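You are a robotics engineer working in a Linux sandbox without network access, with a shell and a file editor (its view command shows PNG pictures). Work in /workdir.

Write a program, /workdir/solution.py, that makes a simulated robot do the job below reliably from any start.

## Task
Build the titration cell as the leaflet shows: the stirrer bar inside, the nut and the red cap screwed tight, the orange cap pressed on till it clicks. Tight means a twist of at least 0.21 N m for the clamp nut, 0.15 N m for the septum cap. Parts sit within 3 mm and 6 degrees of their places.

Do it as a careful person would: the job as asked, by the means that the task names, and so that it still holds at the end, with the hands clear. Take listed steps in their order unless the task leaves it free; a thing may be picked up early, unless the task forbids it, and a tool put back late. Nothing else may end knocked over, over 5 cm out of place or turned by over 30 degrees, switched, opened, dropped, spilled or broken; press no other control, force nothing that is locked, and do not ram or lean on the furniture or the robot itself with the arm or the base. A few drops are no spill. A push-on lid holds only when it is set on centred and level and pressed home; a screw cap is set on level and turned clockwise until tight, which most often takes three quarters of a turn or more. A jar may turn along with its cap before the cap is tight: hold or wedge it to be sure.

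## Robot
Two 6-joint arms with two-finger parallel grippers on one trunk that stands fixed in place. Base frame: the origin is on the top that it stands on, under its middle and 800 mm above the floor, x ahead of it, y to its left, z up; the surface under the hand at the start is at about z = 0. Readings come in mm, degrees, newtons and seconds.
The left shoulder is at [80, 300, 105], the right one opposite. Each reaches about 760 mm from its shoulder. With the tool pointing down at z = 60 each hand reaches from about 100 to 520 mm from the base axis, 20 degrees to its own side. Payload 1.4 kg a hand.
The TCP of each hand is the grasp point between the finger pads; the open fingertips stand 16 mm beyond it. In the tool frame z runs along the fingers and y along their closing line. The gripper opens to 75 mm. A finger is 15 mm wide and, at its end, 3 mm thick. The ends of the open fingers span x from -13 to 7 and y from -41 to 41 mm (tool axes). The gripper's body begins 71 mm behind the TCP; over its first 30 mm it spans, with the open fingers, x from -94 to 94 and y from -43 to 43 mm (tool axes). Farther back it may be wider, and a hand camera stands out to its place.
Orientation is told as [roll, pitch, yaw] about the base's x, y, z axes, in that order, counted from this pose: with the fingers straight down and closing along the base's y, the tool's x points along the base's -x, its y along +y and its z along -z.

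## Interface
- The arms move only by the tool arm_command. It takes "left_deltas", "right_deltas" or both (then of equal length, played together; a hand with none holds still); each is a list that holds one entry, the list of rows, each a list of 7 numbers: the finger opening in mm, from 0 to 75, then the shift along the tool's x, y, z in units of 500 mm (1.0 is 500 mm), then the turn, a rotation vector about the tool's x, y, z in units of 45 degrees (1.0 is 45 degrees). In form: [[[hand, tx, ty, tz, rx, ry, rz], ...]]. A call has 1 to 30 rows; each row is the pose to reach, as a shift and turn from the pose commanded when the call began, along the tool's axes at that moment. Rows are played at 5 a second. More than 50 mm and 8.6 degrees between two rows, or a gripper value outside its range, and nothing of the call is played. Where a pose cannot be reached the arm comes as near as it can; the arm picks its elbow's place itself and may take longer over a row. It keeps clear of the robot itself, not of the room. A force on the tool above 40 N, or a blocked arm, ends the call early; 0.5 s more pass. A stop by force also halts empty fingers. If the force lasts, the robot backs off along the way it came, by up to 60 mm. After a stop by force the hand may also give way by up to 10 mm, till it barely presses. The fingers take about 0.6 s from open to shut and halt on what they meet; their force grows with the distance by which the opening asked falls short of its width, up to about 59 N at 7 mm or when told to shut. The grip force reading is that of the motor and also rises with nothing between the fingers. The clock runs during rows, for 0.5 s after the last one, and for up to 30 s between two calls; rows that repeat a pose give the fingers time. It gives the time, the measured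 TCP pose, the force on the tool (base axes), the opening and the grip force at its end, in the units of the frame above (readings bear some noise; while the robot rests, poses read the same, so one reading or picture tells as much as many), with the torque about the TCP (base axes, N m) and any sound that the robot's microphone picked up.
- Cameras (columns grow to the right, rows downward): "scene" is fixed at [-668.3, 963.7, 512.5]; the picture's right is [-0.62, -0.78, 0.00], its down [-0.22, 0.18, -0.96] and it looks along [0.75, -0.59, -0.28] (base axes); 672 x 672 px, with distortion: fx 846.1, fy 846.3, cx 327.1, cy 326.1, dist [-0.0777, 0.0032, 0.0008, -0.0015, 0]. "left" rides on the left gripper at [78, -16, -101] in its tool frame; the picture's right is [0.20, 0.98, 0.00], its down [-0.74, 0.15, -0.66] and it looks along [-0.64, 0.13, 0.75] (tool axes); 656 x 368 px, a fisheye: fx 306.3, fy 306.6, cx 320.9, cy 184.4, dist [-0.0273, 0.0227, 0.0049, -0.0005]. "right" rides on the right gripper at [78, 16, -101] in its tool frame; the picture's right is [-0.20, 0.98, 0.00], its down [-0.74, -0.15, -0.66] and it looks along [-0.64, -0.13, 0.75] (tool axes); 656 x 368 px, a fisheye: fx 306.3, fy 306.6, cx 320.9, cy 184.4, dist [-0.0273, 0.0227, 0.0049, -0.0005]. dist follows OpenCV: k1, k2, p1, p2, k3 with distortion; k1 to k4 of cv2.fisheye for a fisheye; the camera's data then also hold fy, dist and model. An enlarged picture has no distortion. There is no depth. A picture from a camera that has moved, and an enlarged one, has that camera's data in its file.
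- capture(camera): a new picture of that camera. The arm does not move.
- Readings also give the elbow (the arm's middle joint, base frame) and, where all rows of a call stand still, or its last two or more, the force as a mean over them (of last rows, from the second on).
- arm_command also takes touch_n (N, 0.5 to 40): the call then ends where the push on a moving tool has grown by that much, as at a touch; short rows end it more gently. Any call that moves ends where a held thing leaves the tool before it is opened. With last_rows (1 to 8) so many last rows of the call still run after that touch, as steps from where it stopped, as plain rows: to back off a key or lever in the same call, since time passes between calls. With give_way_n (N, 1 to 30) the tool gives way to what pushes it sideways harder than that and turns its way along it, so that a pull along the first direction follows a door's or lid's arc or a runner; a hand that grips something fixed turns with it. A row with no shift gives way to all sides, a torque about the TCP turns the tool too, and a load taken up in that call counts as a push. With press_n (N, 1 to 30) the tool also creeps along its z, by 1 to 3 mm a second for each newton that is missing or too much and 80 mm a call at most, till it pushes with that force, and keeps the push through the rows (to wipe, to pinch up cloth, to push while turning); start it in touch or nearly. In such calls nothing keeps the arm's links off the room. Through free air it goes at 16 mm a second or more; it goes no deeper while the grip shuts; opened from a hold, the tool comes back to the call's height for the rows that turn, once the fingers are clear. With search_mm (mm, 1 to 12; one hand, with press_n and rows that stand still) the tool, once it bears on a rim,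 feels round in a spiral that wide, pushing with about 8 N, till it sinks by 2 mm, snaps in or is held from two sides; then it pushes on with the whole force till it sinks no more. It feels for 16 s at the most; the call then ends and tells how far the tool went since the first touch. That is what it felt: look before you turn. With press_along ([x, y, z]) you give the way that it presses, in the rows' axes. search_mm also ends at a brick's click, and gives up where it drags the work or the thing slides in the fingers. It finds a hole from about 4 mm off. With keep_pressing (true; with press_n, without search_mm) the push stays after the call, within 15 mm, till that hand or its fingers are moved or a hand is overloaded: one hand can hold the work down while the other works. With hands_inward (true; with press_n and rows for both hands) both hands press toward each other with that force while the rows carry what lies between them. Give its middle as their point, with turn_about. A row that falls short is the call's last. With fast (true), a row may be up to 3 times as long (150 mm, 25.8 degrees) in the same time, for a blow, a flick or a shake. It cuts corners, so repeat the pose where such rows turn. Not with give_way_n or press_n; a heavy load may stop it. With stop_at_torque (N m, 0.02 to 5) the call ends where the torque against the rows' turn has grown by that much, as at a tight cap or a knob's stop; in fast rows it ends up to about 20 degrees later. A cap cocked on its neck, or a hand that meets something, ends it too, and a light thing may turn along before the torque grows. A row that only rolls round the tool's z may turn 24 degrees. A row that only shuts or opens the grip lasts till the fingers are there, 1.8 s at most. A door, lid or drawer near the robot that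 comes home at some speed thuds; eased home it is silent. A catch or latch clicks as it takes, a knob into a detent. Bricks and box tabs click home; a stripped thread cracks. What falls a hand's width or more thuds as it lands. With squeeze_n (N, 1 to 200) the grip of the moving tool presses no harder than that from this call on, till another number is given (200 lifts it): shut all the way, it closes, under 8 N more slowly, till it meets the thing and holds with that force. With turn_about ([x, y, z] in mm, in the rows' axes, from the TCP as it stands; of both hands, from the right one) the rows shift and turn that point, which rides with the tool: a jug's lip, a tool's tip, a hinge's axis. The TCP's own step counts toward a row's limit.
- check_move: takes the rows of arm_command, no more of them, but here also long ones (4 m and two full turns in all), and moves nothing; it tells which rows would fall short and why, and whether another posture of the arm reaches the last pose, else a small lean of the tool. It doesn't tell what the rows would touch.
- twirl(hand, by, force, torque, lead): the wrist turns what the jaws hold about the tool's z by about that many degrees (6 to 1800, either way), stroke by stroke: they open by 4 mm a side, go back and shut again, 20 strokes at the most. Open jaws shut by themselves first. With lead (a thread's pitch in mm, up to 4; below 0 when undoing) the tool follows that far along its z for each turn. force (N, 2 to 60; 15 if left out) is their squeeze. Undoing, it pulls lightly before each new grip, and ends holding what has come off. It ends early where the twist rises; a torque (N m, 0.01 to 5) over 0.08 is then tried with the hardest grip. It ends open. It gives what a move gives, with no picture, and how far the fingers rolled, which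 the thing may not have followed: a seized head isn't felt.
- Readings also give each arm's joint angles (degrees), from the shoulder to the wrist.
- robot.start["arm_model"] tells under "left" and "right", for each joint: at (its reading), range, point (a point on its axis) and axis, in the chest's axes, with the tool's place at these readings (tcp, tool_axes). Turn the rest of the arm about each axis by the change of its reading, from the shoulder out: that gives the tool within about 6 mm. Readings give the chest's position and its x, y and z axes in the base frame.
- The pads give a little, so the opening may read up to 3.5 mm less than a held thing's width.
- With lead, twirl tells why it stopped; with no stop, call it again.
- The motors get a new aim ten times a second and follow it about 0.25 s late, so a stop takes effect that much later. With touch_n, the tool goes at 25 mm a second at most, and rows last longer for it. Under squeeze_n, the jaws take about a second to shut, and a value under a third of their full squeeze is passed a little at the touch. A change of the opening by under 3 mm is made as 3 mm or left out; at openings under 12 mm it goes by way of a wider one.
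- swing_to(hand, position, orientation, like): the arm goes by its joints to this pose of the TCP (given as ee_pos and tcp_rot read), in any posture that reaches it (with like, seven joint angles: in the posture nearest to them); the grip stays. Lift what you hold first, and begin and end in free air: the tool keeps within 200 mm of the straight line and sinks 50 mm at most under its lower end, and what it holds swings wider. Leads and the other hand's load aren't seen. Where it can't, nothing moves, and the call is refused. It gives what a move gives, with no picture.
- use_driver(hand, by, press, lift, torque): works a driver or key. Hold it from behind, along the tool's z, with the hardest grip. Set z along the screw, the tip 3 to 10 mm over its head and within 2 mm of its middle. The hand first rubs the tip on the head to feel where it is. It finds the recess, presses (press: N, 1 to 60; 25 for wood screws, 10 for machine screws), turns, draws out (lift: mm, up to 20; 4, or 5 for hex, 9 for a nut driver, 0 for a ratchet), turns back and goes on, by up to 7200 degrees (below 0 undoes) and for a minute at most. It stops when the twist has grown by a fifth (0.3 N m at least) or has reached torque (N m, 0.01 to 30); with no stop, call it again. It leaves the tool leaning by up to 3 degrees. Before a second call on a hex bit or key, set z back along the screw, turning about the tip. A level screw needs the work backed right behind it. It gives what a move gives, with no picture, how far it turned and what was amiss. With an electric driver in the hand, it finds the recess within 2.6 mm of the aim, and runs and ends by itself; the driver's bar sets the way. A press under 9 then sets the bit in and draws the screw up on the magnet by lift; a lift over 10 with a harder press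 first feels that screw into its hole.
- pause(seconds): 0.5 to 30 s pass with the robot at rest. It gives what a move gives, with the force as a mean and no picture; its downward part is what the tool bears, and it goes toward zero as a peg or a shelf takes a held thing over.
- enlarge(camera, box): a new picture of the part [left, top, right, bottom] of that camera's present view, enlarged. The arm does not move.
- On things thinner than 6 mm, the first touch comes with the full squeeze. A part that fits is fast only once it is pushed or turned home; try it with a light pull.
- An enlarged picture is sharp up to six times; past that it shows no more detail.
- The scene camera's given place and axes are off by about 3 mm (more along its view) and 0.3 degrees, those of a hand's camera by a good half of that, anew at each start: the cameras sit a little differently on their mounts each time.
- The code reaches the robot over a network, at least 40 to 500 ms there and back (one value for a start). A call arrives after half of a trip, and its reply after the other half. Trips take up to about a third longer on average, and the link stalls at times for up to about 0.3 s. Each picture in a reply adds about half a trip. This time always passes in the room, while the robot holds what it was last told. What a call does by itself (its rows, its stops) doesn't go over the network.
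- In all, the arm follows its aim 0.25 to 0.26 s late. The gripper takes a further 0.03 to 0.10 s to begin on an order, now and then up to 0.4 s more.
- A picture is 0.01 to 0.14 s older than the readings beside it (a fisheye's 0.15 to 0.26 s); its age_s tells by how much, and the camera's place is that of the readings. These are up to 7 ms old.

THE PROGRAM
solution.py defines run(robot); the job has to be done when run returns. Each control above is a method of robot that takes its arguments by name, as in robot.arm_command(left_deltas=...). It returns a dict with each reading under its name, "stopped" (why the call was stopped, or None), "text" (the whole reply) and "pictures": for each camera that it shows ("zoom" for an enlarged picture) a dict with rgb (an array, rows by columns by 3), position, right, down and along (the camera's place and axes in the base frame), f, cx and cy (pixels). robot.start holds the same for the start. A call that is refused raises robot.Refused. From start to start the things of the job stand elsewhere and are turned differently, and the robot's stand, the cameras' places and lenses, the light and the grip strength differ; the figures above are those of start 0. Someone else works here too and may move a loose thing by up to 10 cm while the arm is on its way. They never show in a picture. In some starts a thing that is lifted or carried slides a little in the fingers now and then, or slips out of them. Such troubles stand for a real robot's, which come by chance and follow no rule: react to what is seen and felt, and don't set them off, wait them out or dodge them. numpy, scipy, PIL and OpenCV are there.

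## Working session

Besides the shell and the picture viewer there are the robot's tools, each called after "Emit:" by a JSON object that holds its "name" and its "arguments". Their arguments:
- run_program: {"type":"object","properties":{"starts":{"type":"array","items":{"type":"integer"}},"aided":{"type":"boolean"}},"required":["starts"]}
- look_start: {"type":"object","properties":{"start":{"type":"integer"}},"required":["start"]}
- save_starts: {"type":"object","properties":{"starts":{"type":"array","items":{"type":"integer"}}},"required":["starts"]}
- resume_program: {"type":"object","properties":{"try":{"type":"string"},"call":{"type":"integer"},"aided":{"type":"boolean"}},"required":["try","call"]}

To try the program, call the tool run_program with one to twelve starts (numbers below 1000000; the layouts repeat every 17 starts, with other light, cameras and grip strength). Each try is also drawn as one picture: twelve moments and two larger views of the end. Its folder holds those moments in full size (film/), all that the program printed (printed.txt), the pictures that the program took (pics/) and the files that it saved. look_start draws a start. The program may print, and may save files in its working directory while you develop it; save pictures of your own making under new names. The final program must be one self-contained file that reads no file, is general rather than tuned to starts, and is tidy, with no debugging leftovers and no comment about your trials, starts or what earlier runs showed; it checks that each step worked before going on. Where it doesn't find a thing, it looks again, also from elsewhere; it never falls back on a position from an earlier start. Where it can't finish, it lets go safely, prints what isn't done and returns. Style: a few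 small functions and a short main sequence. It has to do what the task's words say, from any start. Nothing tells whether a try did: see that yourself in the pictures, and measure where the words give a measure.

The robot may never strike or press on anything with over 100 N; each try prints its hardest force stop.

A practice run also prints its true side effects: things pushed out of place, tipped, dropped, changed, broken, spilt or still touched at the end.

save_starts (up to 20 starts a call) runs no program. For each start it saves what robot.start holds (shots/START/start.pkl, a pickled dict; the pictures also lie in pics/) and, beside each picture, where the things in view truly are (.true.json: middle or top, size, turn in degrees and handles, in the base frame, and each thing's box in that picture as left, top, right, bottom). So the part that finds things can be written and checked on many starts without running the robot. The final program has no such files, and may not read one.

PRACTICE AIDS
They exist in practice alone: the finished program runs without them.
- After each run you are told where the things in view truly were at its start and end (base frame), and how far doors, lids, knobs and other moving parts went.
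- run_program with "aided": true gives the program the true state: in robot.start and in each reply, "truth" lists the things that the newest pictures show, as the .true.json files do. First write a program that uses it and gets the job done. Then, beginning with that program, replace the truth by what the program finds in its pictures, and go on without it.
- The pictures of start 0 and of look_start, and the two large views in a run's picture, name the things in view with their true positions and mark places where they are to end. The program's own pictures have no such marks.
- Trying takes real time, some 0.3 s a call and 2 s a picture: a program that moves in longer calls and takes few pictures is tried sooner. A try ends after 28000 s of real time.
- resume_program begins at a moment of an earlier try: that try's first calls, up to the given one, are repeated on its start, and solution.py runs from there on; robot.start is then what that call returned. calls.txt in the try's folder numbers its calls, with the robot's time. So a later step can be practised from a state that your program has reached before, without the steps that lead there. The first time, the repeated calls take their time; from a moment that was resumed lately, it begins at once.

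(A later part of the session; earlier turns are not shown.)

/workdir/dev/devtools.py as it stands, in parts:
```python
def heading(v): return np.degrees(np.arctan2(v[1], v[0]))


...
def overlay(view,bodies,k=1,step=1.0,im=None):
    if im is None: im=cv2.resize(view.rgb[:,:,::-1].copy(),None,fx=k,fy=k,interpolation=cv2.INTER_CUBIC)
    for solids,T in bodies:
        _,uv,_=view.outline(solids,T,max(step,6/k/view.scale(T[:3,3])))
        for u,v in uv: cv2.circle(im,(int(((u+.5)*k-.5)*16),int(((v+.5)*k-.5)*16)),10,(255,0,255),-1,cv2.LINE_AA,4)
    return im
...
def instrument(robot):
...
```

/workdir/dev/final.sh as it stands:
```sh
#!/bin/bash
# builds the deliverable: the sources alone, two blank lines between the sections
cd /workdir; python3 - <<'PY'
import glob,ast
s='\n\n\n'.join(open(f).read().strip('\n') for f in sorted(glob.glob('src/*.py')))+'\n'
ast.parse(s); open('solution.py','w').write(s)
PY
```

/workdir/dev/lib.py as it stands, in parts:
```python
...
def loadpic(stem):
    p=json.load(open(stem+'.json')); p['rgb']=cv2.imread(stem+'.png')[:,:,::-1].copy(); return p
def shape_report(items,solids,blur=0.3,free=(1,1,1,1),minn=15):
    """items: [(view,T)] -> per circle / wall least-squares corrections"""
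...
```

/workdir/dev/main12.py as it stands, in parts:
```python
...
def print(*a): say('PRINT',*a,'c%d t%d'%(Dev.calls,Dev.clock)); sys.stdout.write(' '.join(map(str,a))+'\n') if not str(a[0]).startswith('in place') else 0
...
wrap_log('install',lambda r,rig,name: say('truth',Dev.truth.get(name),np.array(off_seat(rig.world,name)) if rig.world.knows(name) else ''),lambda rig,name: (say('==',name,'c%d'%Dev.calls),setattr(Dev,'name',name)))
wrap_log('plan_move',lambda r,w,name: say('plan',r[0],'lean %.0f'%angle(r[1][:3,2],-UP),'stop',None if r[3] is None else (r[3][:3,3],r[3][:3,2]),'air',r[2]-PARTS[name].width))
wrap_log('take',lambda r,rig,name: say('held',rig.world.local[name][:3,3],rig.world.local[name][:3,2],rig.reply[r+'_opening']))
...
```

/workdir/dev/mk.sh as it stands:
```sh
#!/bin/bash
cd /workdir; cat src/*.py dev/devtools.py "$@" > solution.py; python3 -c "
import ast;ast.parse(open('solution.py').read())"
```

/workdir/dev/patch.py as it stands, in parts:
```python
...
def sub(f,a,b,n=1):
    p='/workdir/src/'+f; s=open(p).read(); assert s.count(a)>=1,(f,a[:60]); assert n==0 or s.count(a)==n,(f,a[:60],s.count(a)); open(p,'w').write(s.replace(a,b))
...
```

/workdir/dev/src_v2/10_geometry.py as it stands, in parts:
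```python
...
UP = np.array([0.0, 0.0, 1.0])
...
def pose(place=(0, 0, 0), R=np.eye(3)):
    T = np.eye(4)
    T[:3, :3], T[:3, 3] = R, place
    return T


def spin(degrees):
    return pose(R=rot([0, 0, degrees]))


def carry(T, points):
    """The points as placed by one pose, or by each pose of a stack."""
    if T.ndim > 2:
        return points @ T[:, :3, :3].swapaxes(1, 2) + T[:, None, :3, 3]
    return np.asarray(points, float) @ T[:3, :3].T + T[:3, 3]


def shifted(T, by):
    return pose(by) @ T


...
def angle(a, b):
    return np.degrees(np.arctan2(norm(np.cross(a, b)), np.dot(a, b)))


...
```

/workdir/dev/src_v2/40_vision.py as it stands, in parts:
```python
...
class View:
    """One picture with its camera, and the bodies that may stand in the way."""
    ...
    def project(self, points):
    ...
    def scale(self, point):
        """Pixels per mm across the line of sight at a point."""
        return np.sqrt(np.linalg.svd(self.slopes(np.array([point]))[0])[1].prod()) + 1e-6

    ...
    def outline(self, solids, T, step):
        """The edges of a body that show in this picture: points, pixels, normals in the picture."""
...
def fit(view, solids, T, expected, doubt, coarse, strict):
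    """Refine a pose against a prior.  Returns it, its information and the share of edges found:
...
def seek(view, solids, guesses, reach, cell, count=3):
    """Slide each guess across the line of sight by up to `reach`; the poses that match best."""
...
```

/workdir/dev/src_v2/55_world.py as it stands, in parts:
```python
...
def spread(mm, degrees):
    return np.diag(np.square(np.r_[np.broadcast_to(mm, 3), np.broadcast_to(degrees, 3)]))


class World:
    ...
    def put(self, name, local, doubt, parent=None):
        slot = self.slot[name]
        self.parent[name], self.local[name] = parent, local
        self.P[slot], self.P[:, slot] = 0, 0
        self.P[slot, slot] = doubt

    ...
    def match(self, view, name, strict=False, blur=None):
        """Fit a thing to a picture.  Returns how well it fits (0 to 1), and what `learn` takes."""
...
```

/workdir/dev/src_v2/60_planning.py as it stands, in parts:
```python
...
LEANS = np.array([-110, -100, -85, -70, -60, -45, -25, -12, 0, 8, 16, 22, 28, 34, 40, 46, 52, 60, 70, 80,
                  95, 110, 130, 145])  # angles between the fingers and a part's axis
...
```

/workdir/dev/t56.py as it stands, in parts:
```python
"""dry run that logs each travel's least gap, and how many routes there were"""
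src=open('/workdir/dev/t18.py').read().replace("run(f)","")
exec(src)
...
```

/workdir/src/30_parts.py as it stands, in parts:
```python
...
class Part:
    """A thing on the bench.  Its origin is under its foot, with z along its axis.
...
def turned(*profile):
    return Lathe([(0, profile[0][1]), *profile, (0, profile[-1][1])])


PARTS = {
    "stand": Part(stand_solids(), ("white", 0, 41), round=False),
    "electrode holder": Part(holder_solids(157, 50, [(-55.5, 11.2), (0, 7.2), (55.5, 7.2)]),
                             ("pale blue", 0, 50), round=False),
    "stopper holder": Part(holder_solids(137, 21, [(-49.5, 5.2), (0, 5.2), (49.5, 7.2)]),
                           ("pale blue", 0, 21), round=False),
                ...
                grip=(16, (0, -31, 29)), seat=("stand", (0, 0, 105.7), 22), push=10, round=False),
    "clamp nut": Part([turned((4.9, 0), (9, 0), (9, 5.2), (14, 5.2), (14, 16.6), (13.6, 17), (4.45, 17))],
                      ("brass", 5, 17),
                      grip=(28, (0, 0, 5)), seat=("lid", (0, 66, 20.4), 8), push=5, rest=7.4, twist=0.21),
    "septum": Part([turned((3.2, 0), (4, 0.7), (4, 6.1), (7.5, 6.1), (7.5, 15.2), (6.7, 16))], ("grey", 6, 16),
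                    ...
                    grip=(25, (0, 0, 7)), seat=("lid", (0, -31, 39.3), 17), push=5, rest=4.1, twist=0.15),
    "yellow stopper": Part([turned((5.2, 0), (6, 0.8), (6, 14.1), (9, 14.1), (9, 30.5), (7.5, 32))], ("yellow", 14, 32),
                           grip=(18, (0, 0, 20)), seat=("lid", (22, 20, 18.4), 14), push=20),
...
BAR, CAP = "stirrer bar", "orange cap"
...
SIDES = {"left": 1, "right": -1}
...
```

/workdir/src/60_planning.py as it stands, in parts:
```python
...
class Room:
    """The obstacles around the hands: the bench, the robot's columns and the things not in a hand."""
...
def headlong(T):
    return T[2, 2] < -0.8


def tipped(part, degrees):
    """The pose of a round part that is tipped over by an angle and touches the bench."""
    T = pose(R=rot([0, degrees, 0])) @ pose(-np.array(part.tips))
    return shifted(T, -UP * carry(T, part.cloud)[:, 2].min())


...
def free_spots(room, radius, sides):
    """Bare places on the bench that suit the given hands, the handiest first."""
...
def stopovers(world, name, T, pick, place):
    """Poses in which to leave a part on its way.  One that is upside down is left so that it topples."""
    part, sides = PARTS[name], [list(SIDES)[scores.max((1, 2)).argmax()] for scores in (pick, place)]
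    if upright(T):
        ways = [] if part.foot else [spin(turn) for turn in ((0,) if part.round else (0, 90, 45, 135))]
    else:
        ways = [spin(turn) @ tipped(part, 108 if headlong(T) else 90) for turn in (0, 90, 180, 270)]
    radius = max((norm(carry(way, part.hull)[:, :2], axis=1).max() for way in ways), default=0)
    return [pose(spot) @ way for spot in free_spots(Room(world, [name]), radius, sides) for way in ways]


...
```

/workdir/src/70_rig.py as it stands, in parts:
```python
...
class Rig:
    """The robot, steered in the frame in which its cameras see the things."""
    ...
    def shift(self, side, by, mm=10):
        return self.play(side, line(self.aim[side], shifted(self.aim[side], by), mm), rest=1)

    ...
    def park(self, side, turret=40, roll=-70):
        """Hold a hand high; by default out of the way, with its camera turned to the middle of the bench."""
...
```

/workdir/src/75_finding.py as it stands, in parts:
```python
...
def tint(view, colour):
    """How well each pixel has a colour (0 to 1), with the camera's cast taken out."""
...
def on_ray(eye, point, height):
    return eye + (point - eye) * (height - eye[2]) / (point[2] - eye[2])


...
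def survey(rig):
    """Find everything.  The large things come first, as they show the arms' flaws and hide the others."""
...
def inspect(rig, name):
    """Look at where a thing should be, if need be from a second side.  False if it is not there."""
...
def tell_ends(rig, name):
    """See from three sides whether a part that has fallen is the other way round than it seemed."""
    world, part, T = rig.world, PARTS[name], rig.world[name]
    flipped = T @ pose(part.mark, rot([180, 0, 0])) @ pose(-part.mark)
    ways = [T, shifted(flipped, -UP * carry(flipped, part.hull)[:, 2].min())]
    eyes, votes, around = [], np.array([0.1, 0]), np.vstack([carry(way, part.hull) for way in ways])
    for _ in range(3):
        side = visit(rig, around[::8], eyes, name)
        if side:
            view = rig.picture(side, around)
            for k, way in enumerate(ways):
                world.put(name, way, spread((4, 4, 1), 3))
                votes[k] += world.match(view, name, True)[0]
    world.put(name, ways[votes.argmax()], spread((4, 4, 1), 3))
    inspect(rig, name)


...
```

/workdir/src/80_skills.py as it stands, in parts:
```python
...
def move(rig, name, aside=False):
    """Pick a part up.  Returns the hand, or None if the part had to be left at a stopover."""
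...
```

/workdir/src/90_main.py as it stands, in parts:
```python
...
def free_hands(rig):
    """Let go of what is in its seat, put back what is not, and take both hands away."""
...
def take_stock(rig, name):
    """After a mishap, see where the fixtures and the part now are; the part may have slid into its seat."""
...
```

View /tmp/a.png

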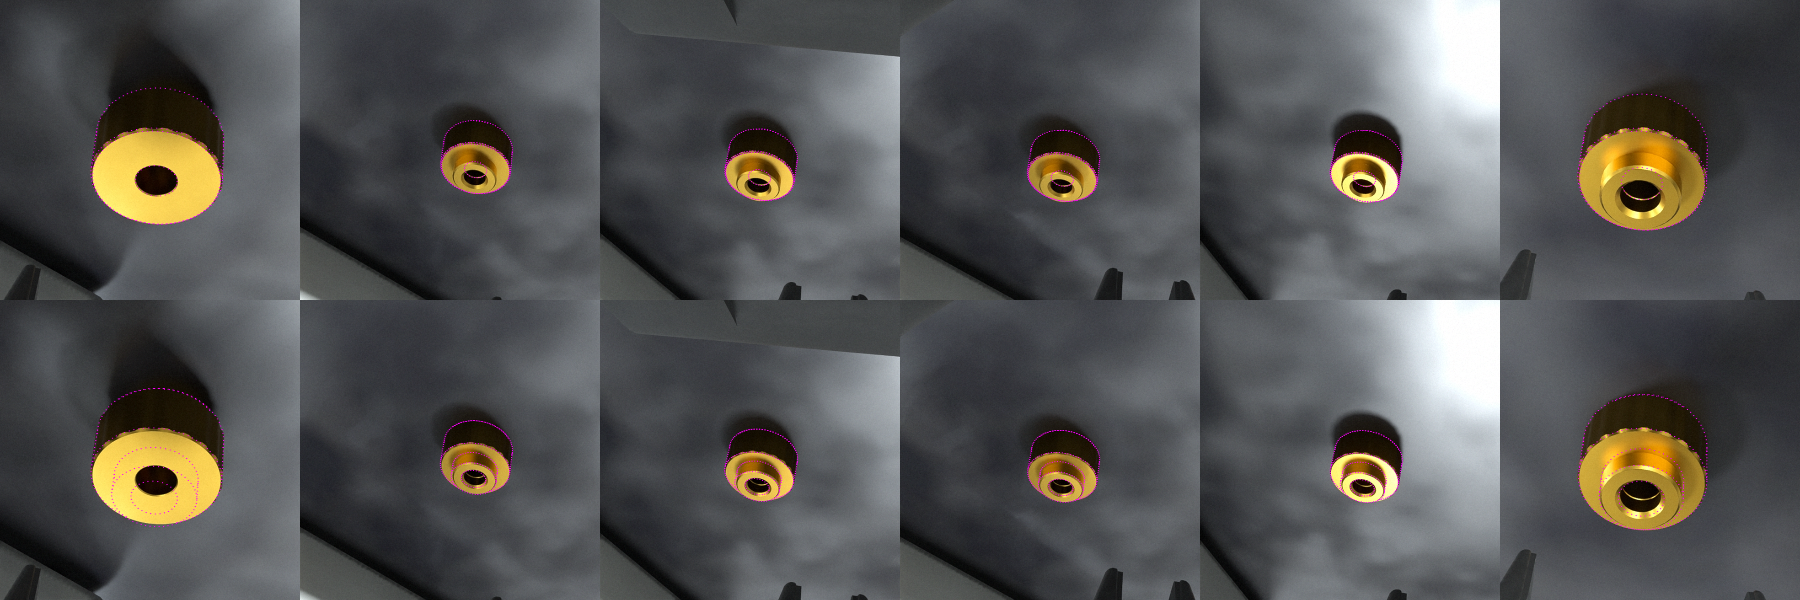

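```bash
cd /workdir; sed -n 1,70p src/20_solids.py; cat > dev/t63.py <<'E'
exec(open('/workdir/dev/lib.py').read())
part=PARTS['clamp nut']
def locate(stem,solids):
    v=View(loadpic('runs/032_start322/pics/'+stem)); m=tint(v,'brass')>.5; yy,xx=np.nonzero(m)
    p=v.lens; d=v.T[:3,:3]@np.array([(xx.mean()-p['cx'])/p['f'],(yy.mean()-p['cy'])/p['f'],1]); c=on_ray(v.eye,v.eye+d,10)
    way=tipped(part,180); best=None
    for k in np.arange(.86,1.15,.04):
        T=shifted(way,v.eye+(c-v.eye)*k-carry(way,part.middle))
        for S in seek(v,solids,[T],8,.6,2):
            F,H,sh=fit(v,solids,S,S,spread(4,4),1.3,False)
            if best is None or sh>best[0]: best=(sh,F)
    return v,best[1],best[0]
solids=[turned(*eval(sys.argv[1]))]
items=[locate(s,solids) for s in ('562_zoom','566_zoom','568_zoom','540_zoom','543_zoom','546_zoom','549_zoom')]
builtins.print([round(i[2],2) for i in items]); shape_report([i[:2] for i in items[:3]],solids,blur=.5,free=(1,1,0,0))
ims=[]
for v,T,_ in items[1:4:2]:
    u=v.project(carry(T,part.middle)); r=int(19*v.scale(T[:3,3])); k=600/(2*r); im=overlay(v,[(solids,T)],k=k); x,y=(u*k).astype(int)
    ims.append(np.pad(im,((300,300),(300,300),(0,0)))[y:y+600,x:x+600])
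cv2.imwrite('/tmp/a.png',np.hstack(ims))
E
python3 dev/t63.py '((4.9, 0), (9, 0), (9, 5.2), (14, 5.2), (14, 16.6), (13.6, 17), (4.45, 17))'
```

```text
# ---------------------------------------------------------------- solids

class Lathe:
    """A solid turned about an upright axis; its (radius, height) profile runs up the outside."""

    def __init__(self, profile, at=(0, 0), clear=False, smooth=()):
        self.profile, self.at, self.clear = np.array(profile, float), np.r_[at, 0.0], clear
        run = unit(np.diff(self.profile, axis=0))
        self.outward = np.c_[run[:, 1], -run[:, 0]]
        self.corners = [i for i, (r, _) in enumerate(self.profile) if r > 0 and i not in smooth]
        self.rough = self.skin(max(2, self.profile[:, 0].max() / 4))

    def edges(self, eye, step):
        """Points, tangents and outward directions of the rims and outlines seen from the eye."""
        found = []
        for i in self.corners:
            r, z = self.profile[i]
            ring = circle(max(10, int(2 * np.pi * r / step)))
            out = unit(self.outward[max(i - 1, 0):i + 1].sum(0))
            found.append((ring * r + UP * z + self.at, np.cross(UP, ring), ring * out[0] + UP * out[1]))
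        e = eye - self.at
        for (r0, z0), (r1, z1) in zip(self.profile, self.profile[1:]):
            if z1 - z0 < max(1.5, 0.7 * step):
                continue
            cosine = (r0 + (r1 - r0) * (e[2] - z0) / (z1 - z0)) / (np.hypot(e[0], e[1]) + 1e-9)
            n = max(1, int((z1 - z0) / step))
            for side in (-1, 1) if abs(cosine) < 1 else ():
                a = np.arctan2(e[1], e[0]) + side * np.arccos(cosine)
                out = np.array([np.cos(a), np.sin(a), 0])
                along = out * (r1 - r0) + UP * (z1 - z0)
                points = self.at + out * r0 + UP * z0 + np.outer((np.arange(n) + 0.5) / n, along)
                found.append((points, np.tile(unit(along), (n, 1)), np.tile(out, (n, 1))))
        return found

    def skin(self, step):
        rings = [ends for a, b in zip(self.profile, self.profile[1:])
                 for ends in np.linspace(a, b, int(norm(b - a) / step) + 2)]
        return np.vstack([circle(int(2 * np.pi * r / step) + 3) * r + UP * z for r, z in rings]) + self.at

    def hides(self, eye, points):
        if self.clear:
            return np.zeros(len(points), bool)
        e, d = eye - self.at, (points - eye)[:, None]
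        (r0, z0), (r1, z1) = self.profile[:-1].T, self.profile[1:].T
        rise = np.where(abs(z1 - z0) < 1e-3, 1e-3, z1 - z0)
        ra, rb = r0 + (r1 - r0) * (e[2] - z0) / rise, (r1 - r0) * d[..., 2] / rise
        a = d[..., 0] ** 2 + d[..., 1] ** 2 - rb ** 2 + 1e-12
        b = e[0] * d[..., 0] + e[1] * d[..., 1] - ra * rb
        square = b ** 2 - a * (e[0] ** 2 + e[1] ** 2 - ra ** 2)
        hit = np.zeros(len(points), bool)
        for side in (-1, 1):
            t = (-b + side * np.sqrt(abs(square))) / a
            share = (e[2] + t * d[..., 2] - z0) / rise
            hit |= ((square > 0) & (t > 0) & (t < 1) & (share >= 0) & (share <= 1)).any(1)
        return hit


class Block:
    """The convex hull of some points."""

    clear = False

    def __init__(self, points):
        hull = ConvexHull(points)
        self.planes = np.unique(hull.equations.round(4), axis=0)
        self.facets = hull.points[hull.simplices]
        normals, seams = hull.equations[:, :3], []
        for i, k in np.argwhere(hull.neighbors > np.arange(len(normals))[:, None]):
            a, b = np.delete(self.facets[i], k, axis=0)
[np.float64(0.56), np.float64(0.61), np.float64(0.62), np.float64(0.48), np.float64(0.48), np.float64(0.55), np.float64(0.45)]
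0 c   4.9   0.0 n  129 found 0.75 dr,dz,dx,dy [ 0.09 -0.06  0.    0.  ]
0 c   9.0   0.0 n  240 found 0.95 dr,dz,dx,dy [-0.09  0.05  0.    0.  ]
0 c   9.0   5.2 n  128 found 0.69 dr,dz,dx,dy [-0.17 -0.04  0.    0.  ]
0 c  13.6  17.0 n   95 found 0.90 dr,dz,dx,dy [ 0.18 -0.11  0.    0.  ]
0 c  14.0   5.2 n  326 found 0.94 dr,dz,dx,dy [ 0.04 -0.02  0.    0.  ]
0 c  14.0  16.6 n  191 found 0.93 dr,dz,dx,dy [ 0.04 -0.05  0.    0.  ]
0 w   9.0   3.0 n   42 found 0.91 dr,dz,dx,dy [-0.18  0.    0.    0.  ]
0 w  14.0  11.0 n   96 found 0.96 dr,dz,dx,dy [0.08 0.   0.   0.  ]
```

View /tmp/a.png

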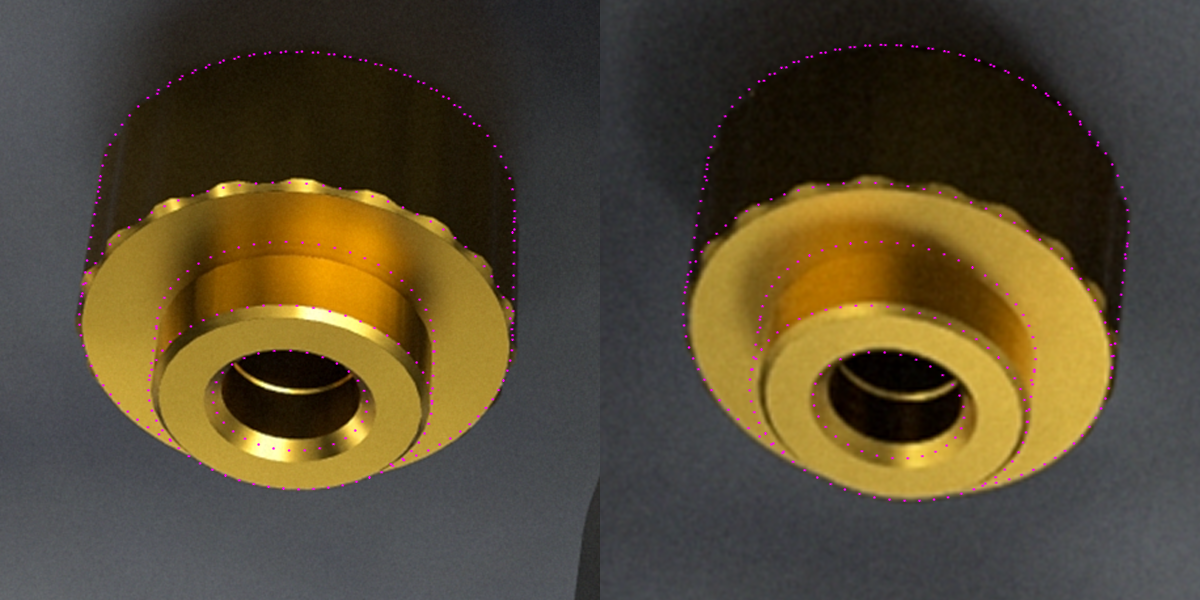

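```bash
cd /workdir; python3 dev/t63.py '((4.4,1),(5.4,0),(8.2,0),(8.7,0.5),(8.7,5),(13.5,5),(14,5.5),(14,16.6),(13.6,17),(4.45,17))' | sed 's/np.float64//g'
```

```text
[(0.79), (0.84), (0.84), (0.72), (0.73), (0.74), (0.74)]
0 c   4.4   1.0 n  114 found 0.98 dr,dz,dx,dy [-0.04  0.04  0.    0.  ]
0 c   5.4   0.0 n  144 found 0.98 dr,dz,dx,dy [-0.04 -0.02  0.    0.  ]
0 c   8.2   0.0 n  219 found 0.98 dr,dz,dx,dy [-0.01 -0.    0.    0.  ]
0 c   8.7   0.5 n  234 found 0.97 dr,dz,dx,dy [ 0.05 -0.02  0.    0.  ]
0 c   8.7   5.0 n  125 found 0.93 dr,dz,dx,dy [-0.04 -0.15  0.    0.  ]
0 c  13.5   5.0 n  324 found 0.99 dr,dz,dx,dy [0.05 0.02 0.   0.  ]
0 c  13.6  17.0 n   92 found 0.91 dr,dz,dx,dy [0.07 0.02 0.   0.  ]
0 c  14.0   5.5 n  335 found 0.95 dr,dz,dx,dy [-0.07 -0.    0.    0.  ]
0 c  14.0  16.6 n  191 found 0.94 dr,dz,dx,dy [-0.06  0.08  0.    0.  ]
0 w   8.7   3.0 n   36 found 0.99 dr,dz,dx,dy [0. 0. 0. 0.]
0 w  14.0  11.0 n   90 found 0.99 dr,dz,dx,dy [-0.02 -0.    0.    0.  ]
```

View /tmp/a.png

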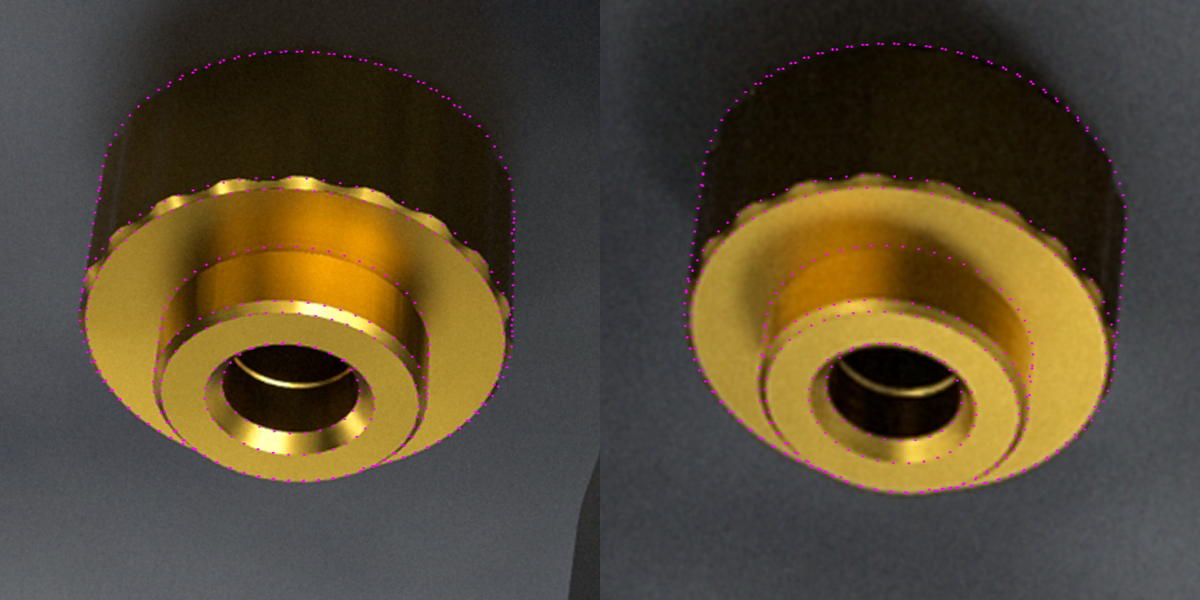

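```bash
cd /workdir; python3 - <<'PY'
exec(open('/workdir/dev/patch.py').read())
sub('30_parts.py','''    "clamp nut": Part([turned((4.9, 0), (9, 0), (9, 5.2), (14, 5.2), (14, 16.6), (13.6, 17), (4.45, 17))],
                      ("brass", 5, 17),
''','''    "clamp nut": Part([turned((4.4, 1), (5.4, 0), (8.2, 0), (8.7, 0.5), (8.7, 5), (13.5, 5), (14, 5.5), (14, 16.6),
                              (13.6, 17), (4.45, 17))], ("brass", 5, 17),
''')
sub('75_finding.py','''                votes[k] += world.match(view, name, True)[0]
''','''                votes[k] += (world.match(view, name)[0] - 0.45) * len(view.outline(part.solids, way, 1)[0])
''')
sub('75_finding.py','np.array([0.1, 0])','np.array([5.0, 0])')
PY
cat dev/t18.py
cat > dev/main14.py <<'E'
exec_src=None
def tilt_of(T): return angle(T[:3,2],UP)
def report(rig,name,tag):
    w=rig.world; t=Dev.known.get(name,{})
    say('STATE',tag,name,'est tilt %.0f'%tilt_of(w[name]),carry(w[name],PARTS[name].middle),'true tilt',t.get('tilt'),t.get('centre'),'yaw',t.get('yaw'),'axis %.0f'%heading(w[name][:3,2]),'p%d c%d t%d'%(Dev.n,Dev.calls,Dev.clock))
    tt=t.get('tilt',0)
    if abs(tt-90)>60 and abs(tt-tilt_of(w[name]))>40:
        say('CORRECT',name); c=carry(w[name],PARTS[name].middle); way=tipped(PARTS[name],180*(tt>90))
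        w.put(name,shifted(way,(c-carry(way,PARTS[name].middle))*[1,1,0]),spread((5,5,.5),.5)); inspect(rig,name)
    return tt
_stop=stopovers; _rg=rate_grasps; MODE={'tip':None,'ends':False}
def stopovers(world,name,T,pick,place):
    if MODE['tip'] is None: return _stop(world,name,T,pick,place)
    side=[list(SIDES)[pick.max((1,2)).argmax()]]
    return [pose(s)@spin(a)@tipped(PARTS[name],MODE['tip']) for s in free_spots(Room(world,[name]),25,side) for a in (0,90,180,270)]
def rate_grasps(*a):
    r=_rg(*a); return r*(abs(LEANS)==90)[:,None] if MODE['ends'] else r
_te=tell_ends
def tell_ends(rig,name):
    say('ENDS',name,'from p%d'%(Dev.n+1),'first tilt %.0f'%tilt_of(rig.world[name]),'true',Dev.known.get(name,{}).get('tilt')); _te(rig,name)
def step(rig,name,tag,tip=None,ends=False):
    MODE.update(tip=tip,ends=ends); Dev.name=name
    try:
        move(rig,name,True)
        if tip==158: pass
    except Mishap as e:
        print(tag,e); MODE.update(tip=None,ends=False); free_hands(rig); take_stock(rig,name)
    MODE.update(tip=None,ends=False)
    return report(rig,name,tag)
def run(robot):
    rig=Rig(instrument(robot)); w=rig.world
    for side in SIDES: rig.shift(side,UP*15); rig.park(side)
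    survey(rig)
    five=['clamp nut','septum','red cap','yellow stopper',CAP]; k=int(abs(w['stand'][0,3])/7)%5; out=[]
    for j,name in enumerate((five+five)[k:k+3]):
        try:
            t=tilt_of(w[name]); o=name
            if t<30: t=step(rig,name,'A',72); o+=' A%.0f'%t
            if 60<t<120: t=step(rig,name,'B',158); o+=' B%.0f'%t
            if t>150: t=step(rig,name,'C'); o+=' C%.0f'%t
            if 60<t<120 and j==0: t=step(rig,name,'D',None,True); o+=' D%.0f'%t
            print(o)
        except (Stuck,Mishap) as e: print(name,e)
        free_hands(rig)
E
sed -i "s/^wrap_log('plan_move',lambda r,w,name: say/wrap_log('plan_move',lambda r,w,name,*a: say('no plan',name) if not r else say/" dev/main12.py; grep -c "no plan" dev/main12.py
```

```text
exec(open('/workdir/dev/fake.py').read())
s=int(sys.argv[2]); os.makedirs(f'/tmp/dry{s}',exist_ok=True); os.chdir(f'/tmp/dry{s}'); f=Fake(s); World.measure=lambda s,v,n,*a: True; World.shows=lambda s,v,n: 1
def survey(rig):
    tw=true_world(s)
    for n in tw.things: rig.world.put(n,tw[n],spread(1,1))
_p=pinch
def pinch(rig,side,name,sq): f.width=PARTS[name].width-1.5; return _p(rig,side,name,sq)
def lower(rig,side,name,floor,slow): rig.shift(side,UP*(max(floor,0)+PARTS[name].rest-rig.world[name][2,3]))
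tw_n=[0]
def twist(rig,side,axis): tw_n[0]+=1; return .5*(tw_n[0]%10>5)
_pr=press
def press(rig,*a): _pr(rig,*a); rig.heard='snap'
_lg=let_go
def let_go(rig,side,name,parent):
    f.width=0
    _lg(rig,side,name,parent)
    if parent and name!='stirrer bar': rig.world.local[name]=pose(PARTS[name].seat)
def picture(self,side,points=None): v=self.lenses[side]; v.T=self.world[v.camera]; return v
Rig.picture=picture
exec(open(sys.argv[1]).read())
run(f)
1
```

```bash
cd /workdir; sed -i 's/f.width=PARTS\[name\].width-1.5/f.width=width_in_hand(rig.world,side,name)-1.5/' dev/t18.py; cat dev/main12.py dev/main14.py > /tmp/m14.py
cat > dev/t64.py <<'E'
src=open('/workdir/dev/t18.py').read().replace("exec(open(sys.argv[1]).read())","""
def find_again(rig,name,near):
    T=rig.world[name]; d=90*round(angle(T[:3,2],UP)/90); rig.world.put(name,pose(T[:3,3]*[1,1,0])@spin(heading(T[:3,2]))@tipped(PARTS[name],d),spread(1,1)); Dev.known[name]={'tilt':d}
def lower(rig,side,name,floor,slow): rig.shift(side,UP*(floor+6-rig.world[name][2,3]))
exec(open(sys.argv[1]).read())""")
exec(src)
E
export OMP_NUM_THREADS=1 OPENBLAS_NUM_THREADS=1; for s in 0 3; do (timeout 500 python3 dev/t64.py /tmp/m14.py $s 2>&1 | grep -v -E 'Warning|_mean|ret =' | tail -n 12) & done; wait; grep -E "^plan|no plan" /tmp/dry0/log.txt /tmp/dry3/log.txt | cut -c1-150
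```

```text
clamp nut A90 B180 C90 D90
B no hand gets at the septum
septum A90 B90
red cap A90 B180 C90
orange cap A90 B180 C90 D90
clamp nut A90 B180 C90
A no hand gets at the septum
septum A0
/tmp/dry0/log.txt:plan left lean 25 stop (array([140.  ,  55.24,  11.29]), array([0.  , 0.95, 0.31])) air 12.0
/tmp/dry0/log.txt:plan left lean 110 stop (array([140.  ,  58.13,  20.64]), array([ 0.  ,  0.37, -0.93])) air 12.0
/tmp/dry0/log.txt:plan left lean 160 stop (array([375.24, 200.  ,  18.44]), array([ 0.95,  0.  , -0.31])) air 12.0
/tmp/dry0/log.txt:plan left lean 90 stop (array([375., 200.,  14.]), array([1., 0., 0.])) air 1.0
/tmp/dry0/log.txt:plan right lean 46 stop (array([ 340.  , -392.39,    5.25]), array([-0.  , -0.95,  0.31])) air 12.0
/tmp/dry0/log.txt:no plan septum
/tmp/dry0/log.txt:plan left lean 46 stop (array([340.  , 413.34,  11.84]), array([0.  , 0.95, 0.31])) air 12.0
/tmp/dry0/log.txt:plan left lean 130 stop (array([340.  , 417.38,  23.97]), array([ 0.  ,  0.37, -0.93])) air 12.0
/tmp/dry0/log.txt:plan left lean 154 stop (array([333.34, 400.  ,  18.18]), array([ 0.95,  0.  , -0.31])) air 12.0
/tmp/dry3/log.txt:plan left lean 46 stop (array([156.2 ,  40.  ,  11.41]), array([0.95, 0.  , 0.31])) air 12.0
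/tmp/dry3/log.txt:plan left lean 110 stop (array([160.  ,  38.5 ,  18.77]), array([ 0.  ,  0.37, -0.93])) air 12.0
/tmp/dry3/log.txt:plan left lean 160 stop (array([160.  ,  23.8 ,  16.21]), array([-0.  , -0.95, -0.31])) air 12.0
/tmp/dry3/log.txt:plan left lean 90 stop (array([156. ,  20. ,  12.5]), array([1., 0., 0.])) air 3.0
/tmp/dry3/log.txt:plan left lean 46 stop (array([300.  , 435.24,  11.29]), array([0.  , 0.95, 0.31])) air 12.0
/tmp/dry3/log.txt:plan left lean 130 stop (array([300.  , 438.13,  20.64]), array([ 0.  ,  0.37, -0.93])) air 12.0
/tmp/dry3/log.txt:plan left lean 160 stop (array([315.24, 160.  ,  18.44]), array([ 0.95,  0.  , -0.31])) air 12.0
/tmp/dry3/log.txt:no plan septum
```

```bash
cd /workdir; python3 - <<'PY'
exec(open('/workdir/dev/patch.py').read())
sub('60_planning.py','''        ways = [spin(turn) @ tipped(part, 108 if headlong(T) else 90) for turn in (0, 90, 180, 270)]
''','''        balance = np.degrees(np.arctan2(part.width / 2, 0.4 * part.length))
        ways = [spin(turn) @ tipped(part, 172 - balance if headlong(T) else 90) for turn in (0, 90, 180, 270)]
''')
PY
sed -i "s/step(rig,name,'A',72)/step(rig,name,'A',58 if name=='septum' else 72)/; s/step(rig,name,'B',158)/step(rig,name,'B',145 if name=='septum' else 158)/" dev/main14.py
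cat dev/main12.py dev/main14.py > /tmp/m14.py
export OMP_NUM_THREADS=1 OPENBLAS_NUM_THREADS=1; for s in 0 7; do (timeout 500 python3 dev/t64.py /tmp/m14.py $s 2>&1 | grep -v -E 'Warning|_mean|ret =' | tail -n 12) & done; wait; python3 dev/t60.py '[105,116,1,7,61]'
```

```text
clamp nut A90 B180 C90 D90
septum A90 B180 C90
red cap A90 B180 C90
yellow stopper A90 B180 C180
orange cap A90 B180 C90
clamp nut A90 B180 C90
105 3 septum 180 [ 178. -303.] NO  15s
116 14 septum 180 [434.   7.] NO  17s
1 1 yellow stopper 180 [ 449. -312.] OK r160/24 l79/30  8s
7 7 orange cap 180 [332. 381.] OK l160/37 l79/37  11s
61 10 red cap 180 [260. 344.] OK l154/37 l90/33 l69/37  14s
```

```bash
cd /workdir; dev/mk.sh dev/main12.py dev/main14.py
```

```text
(no output)
```

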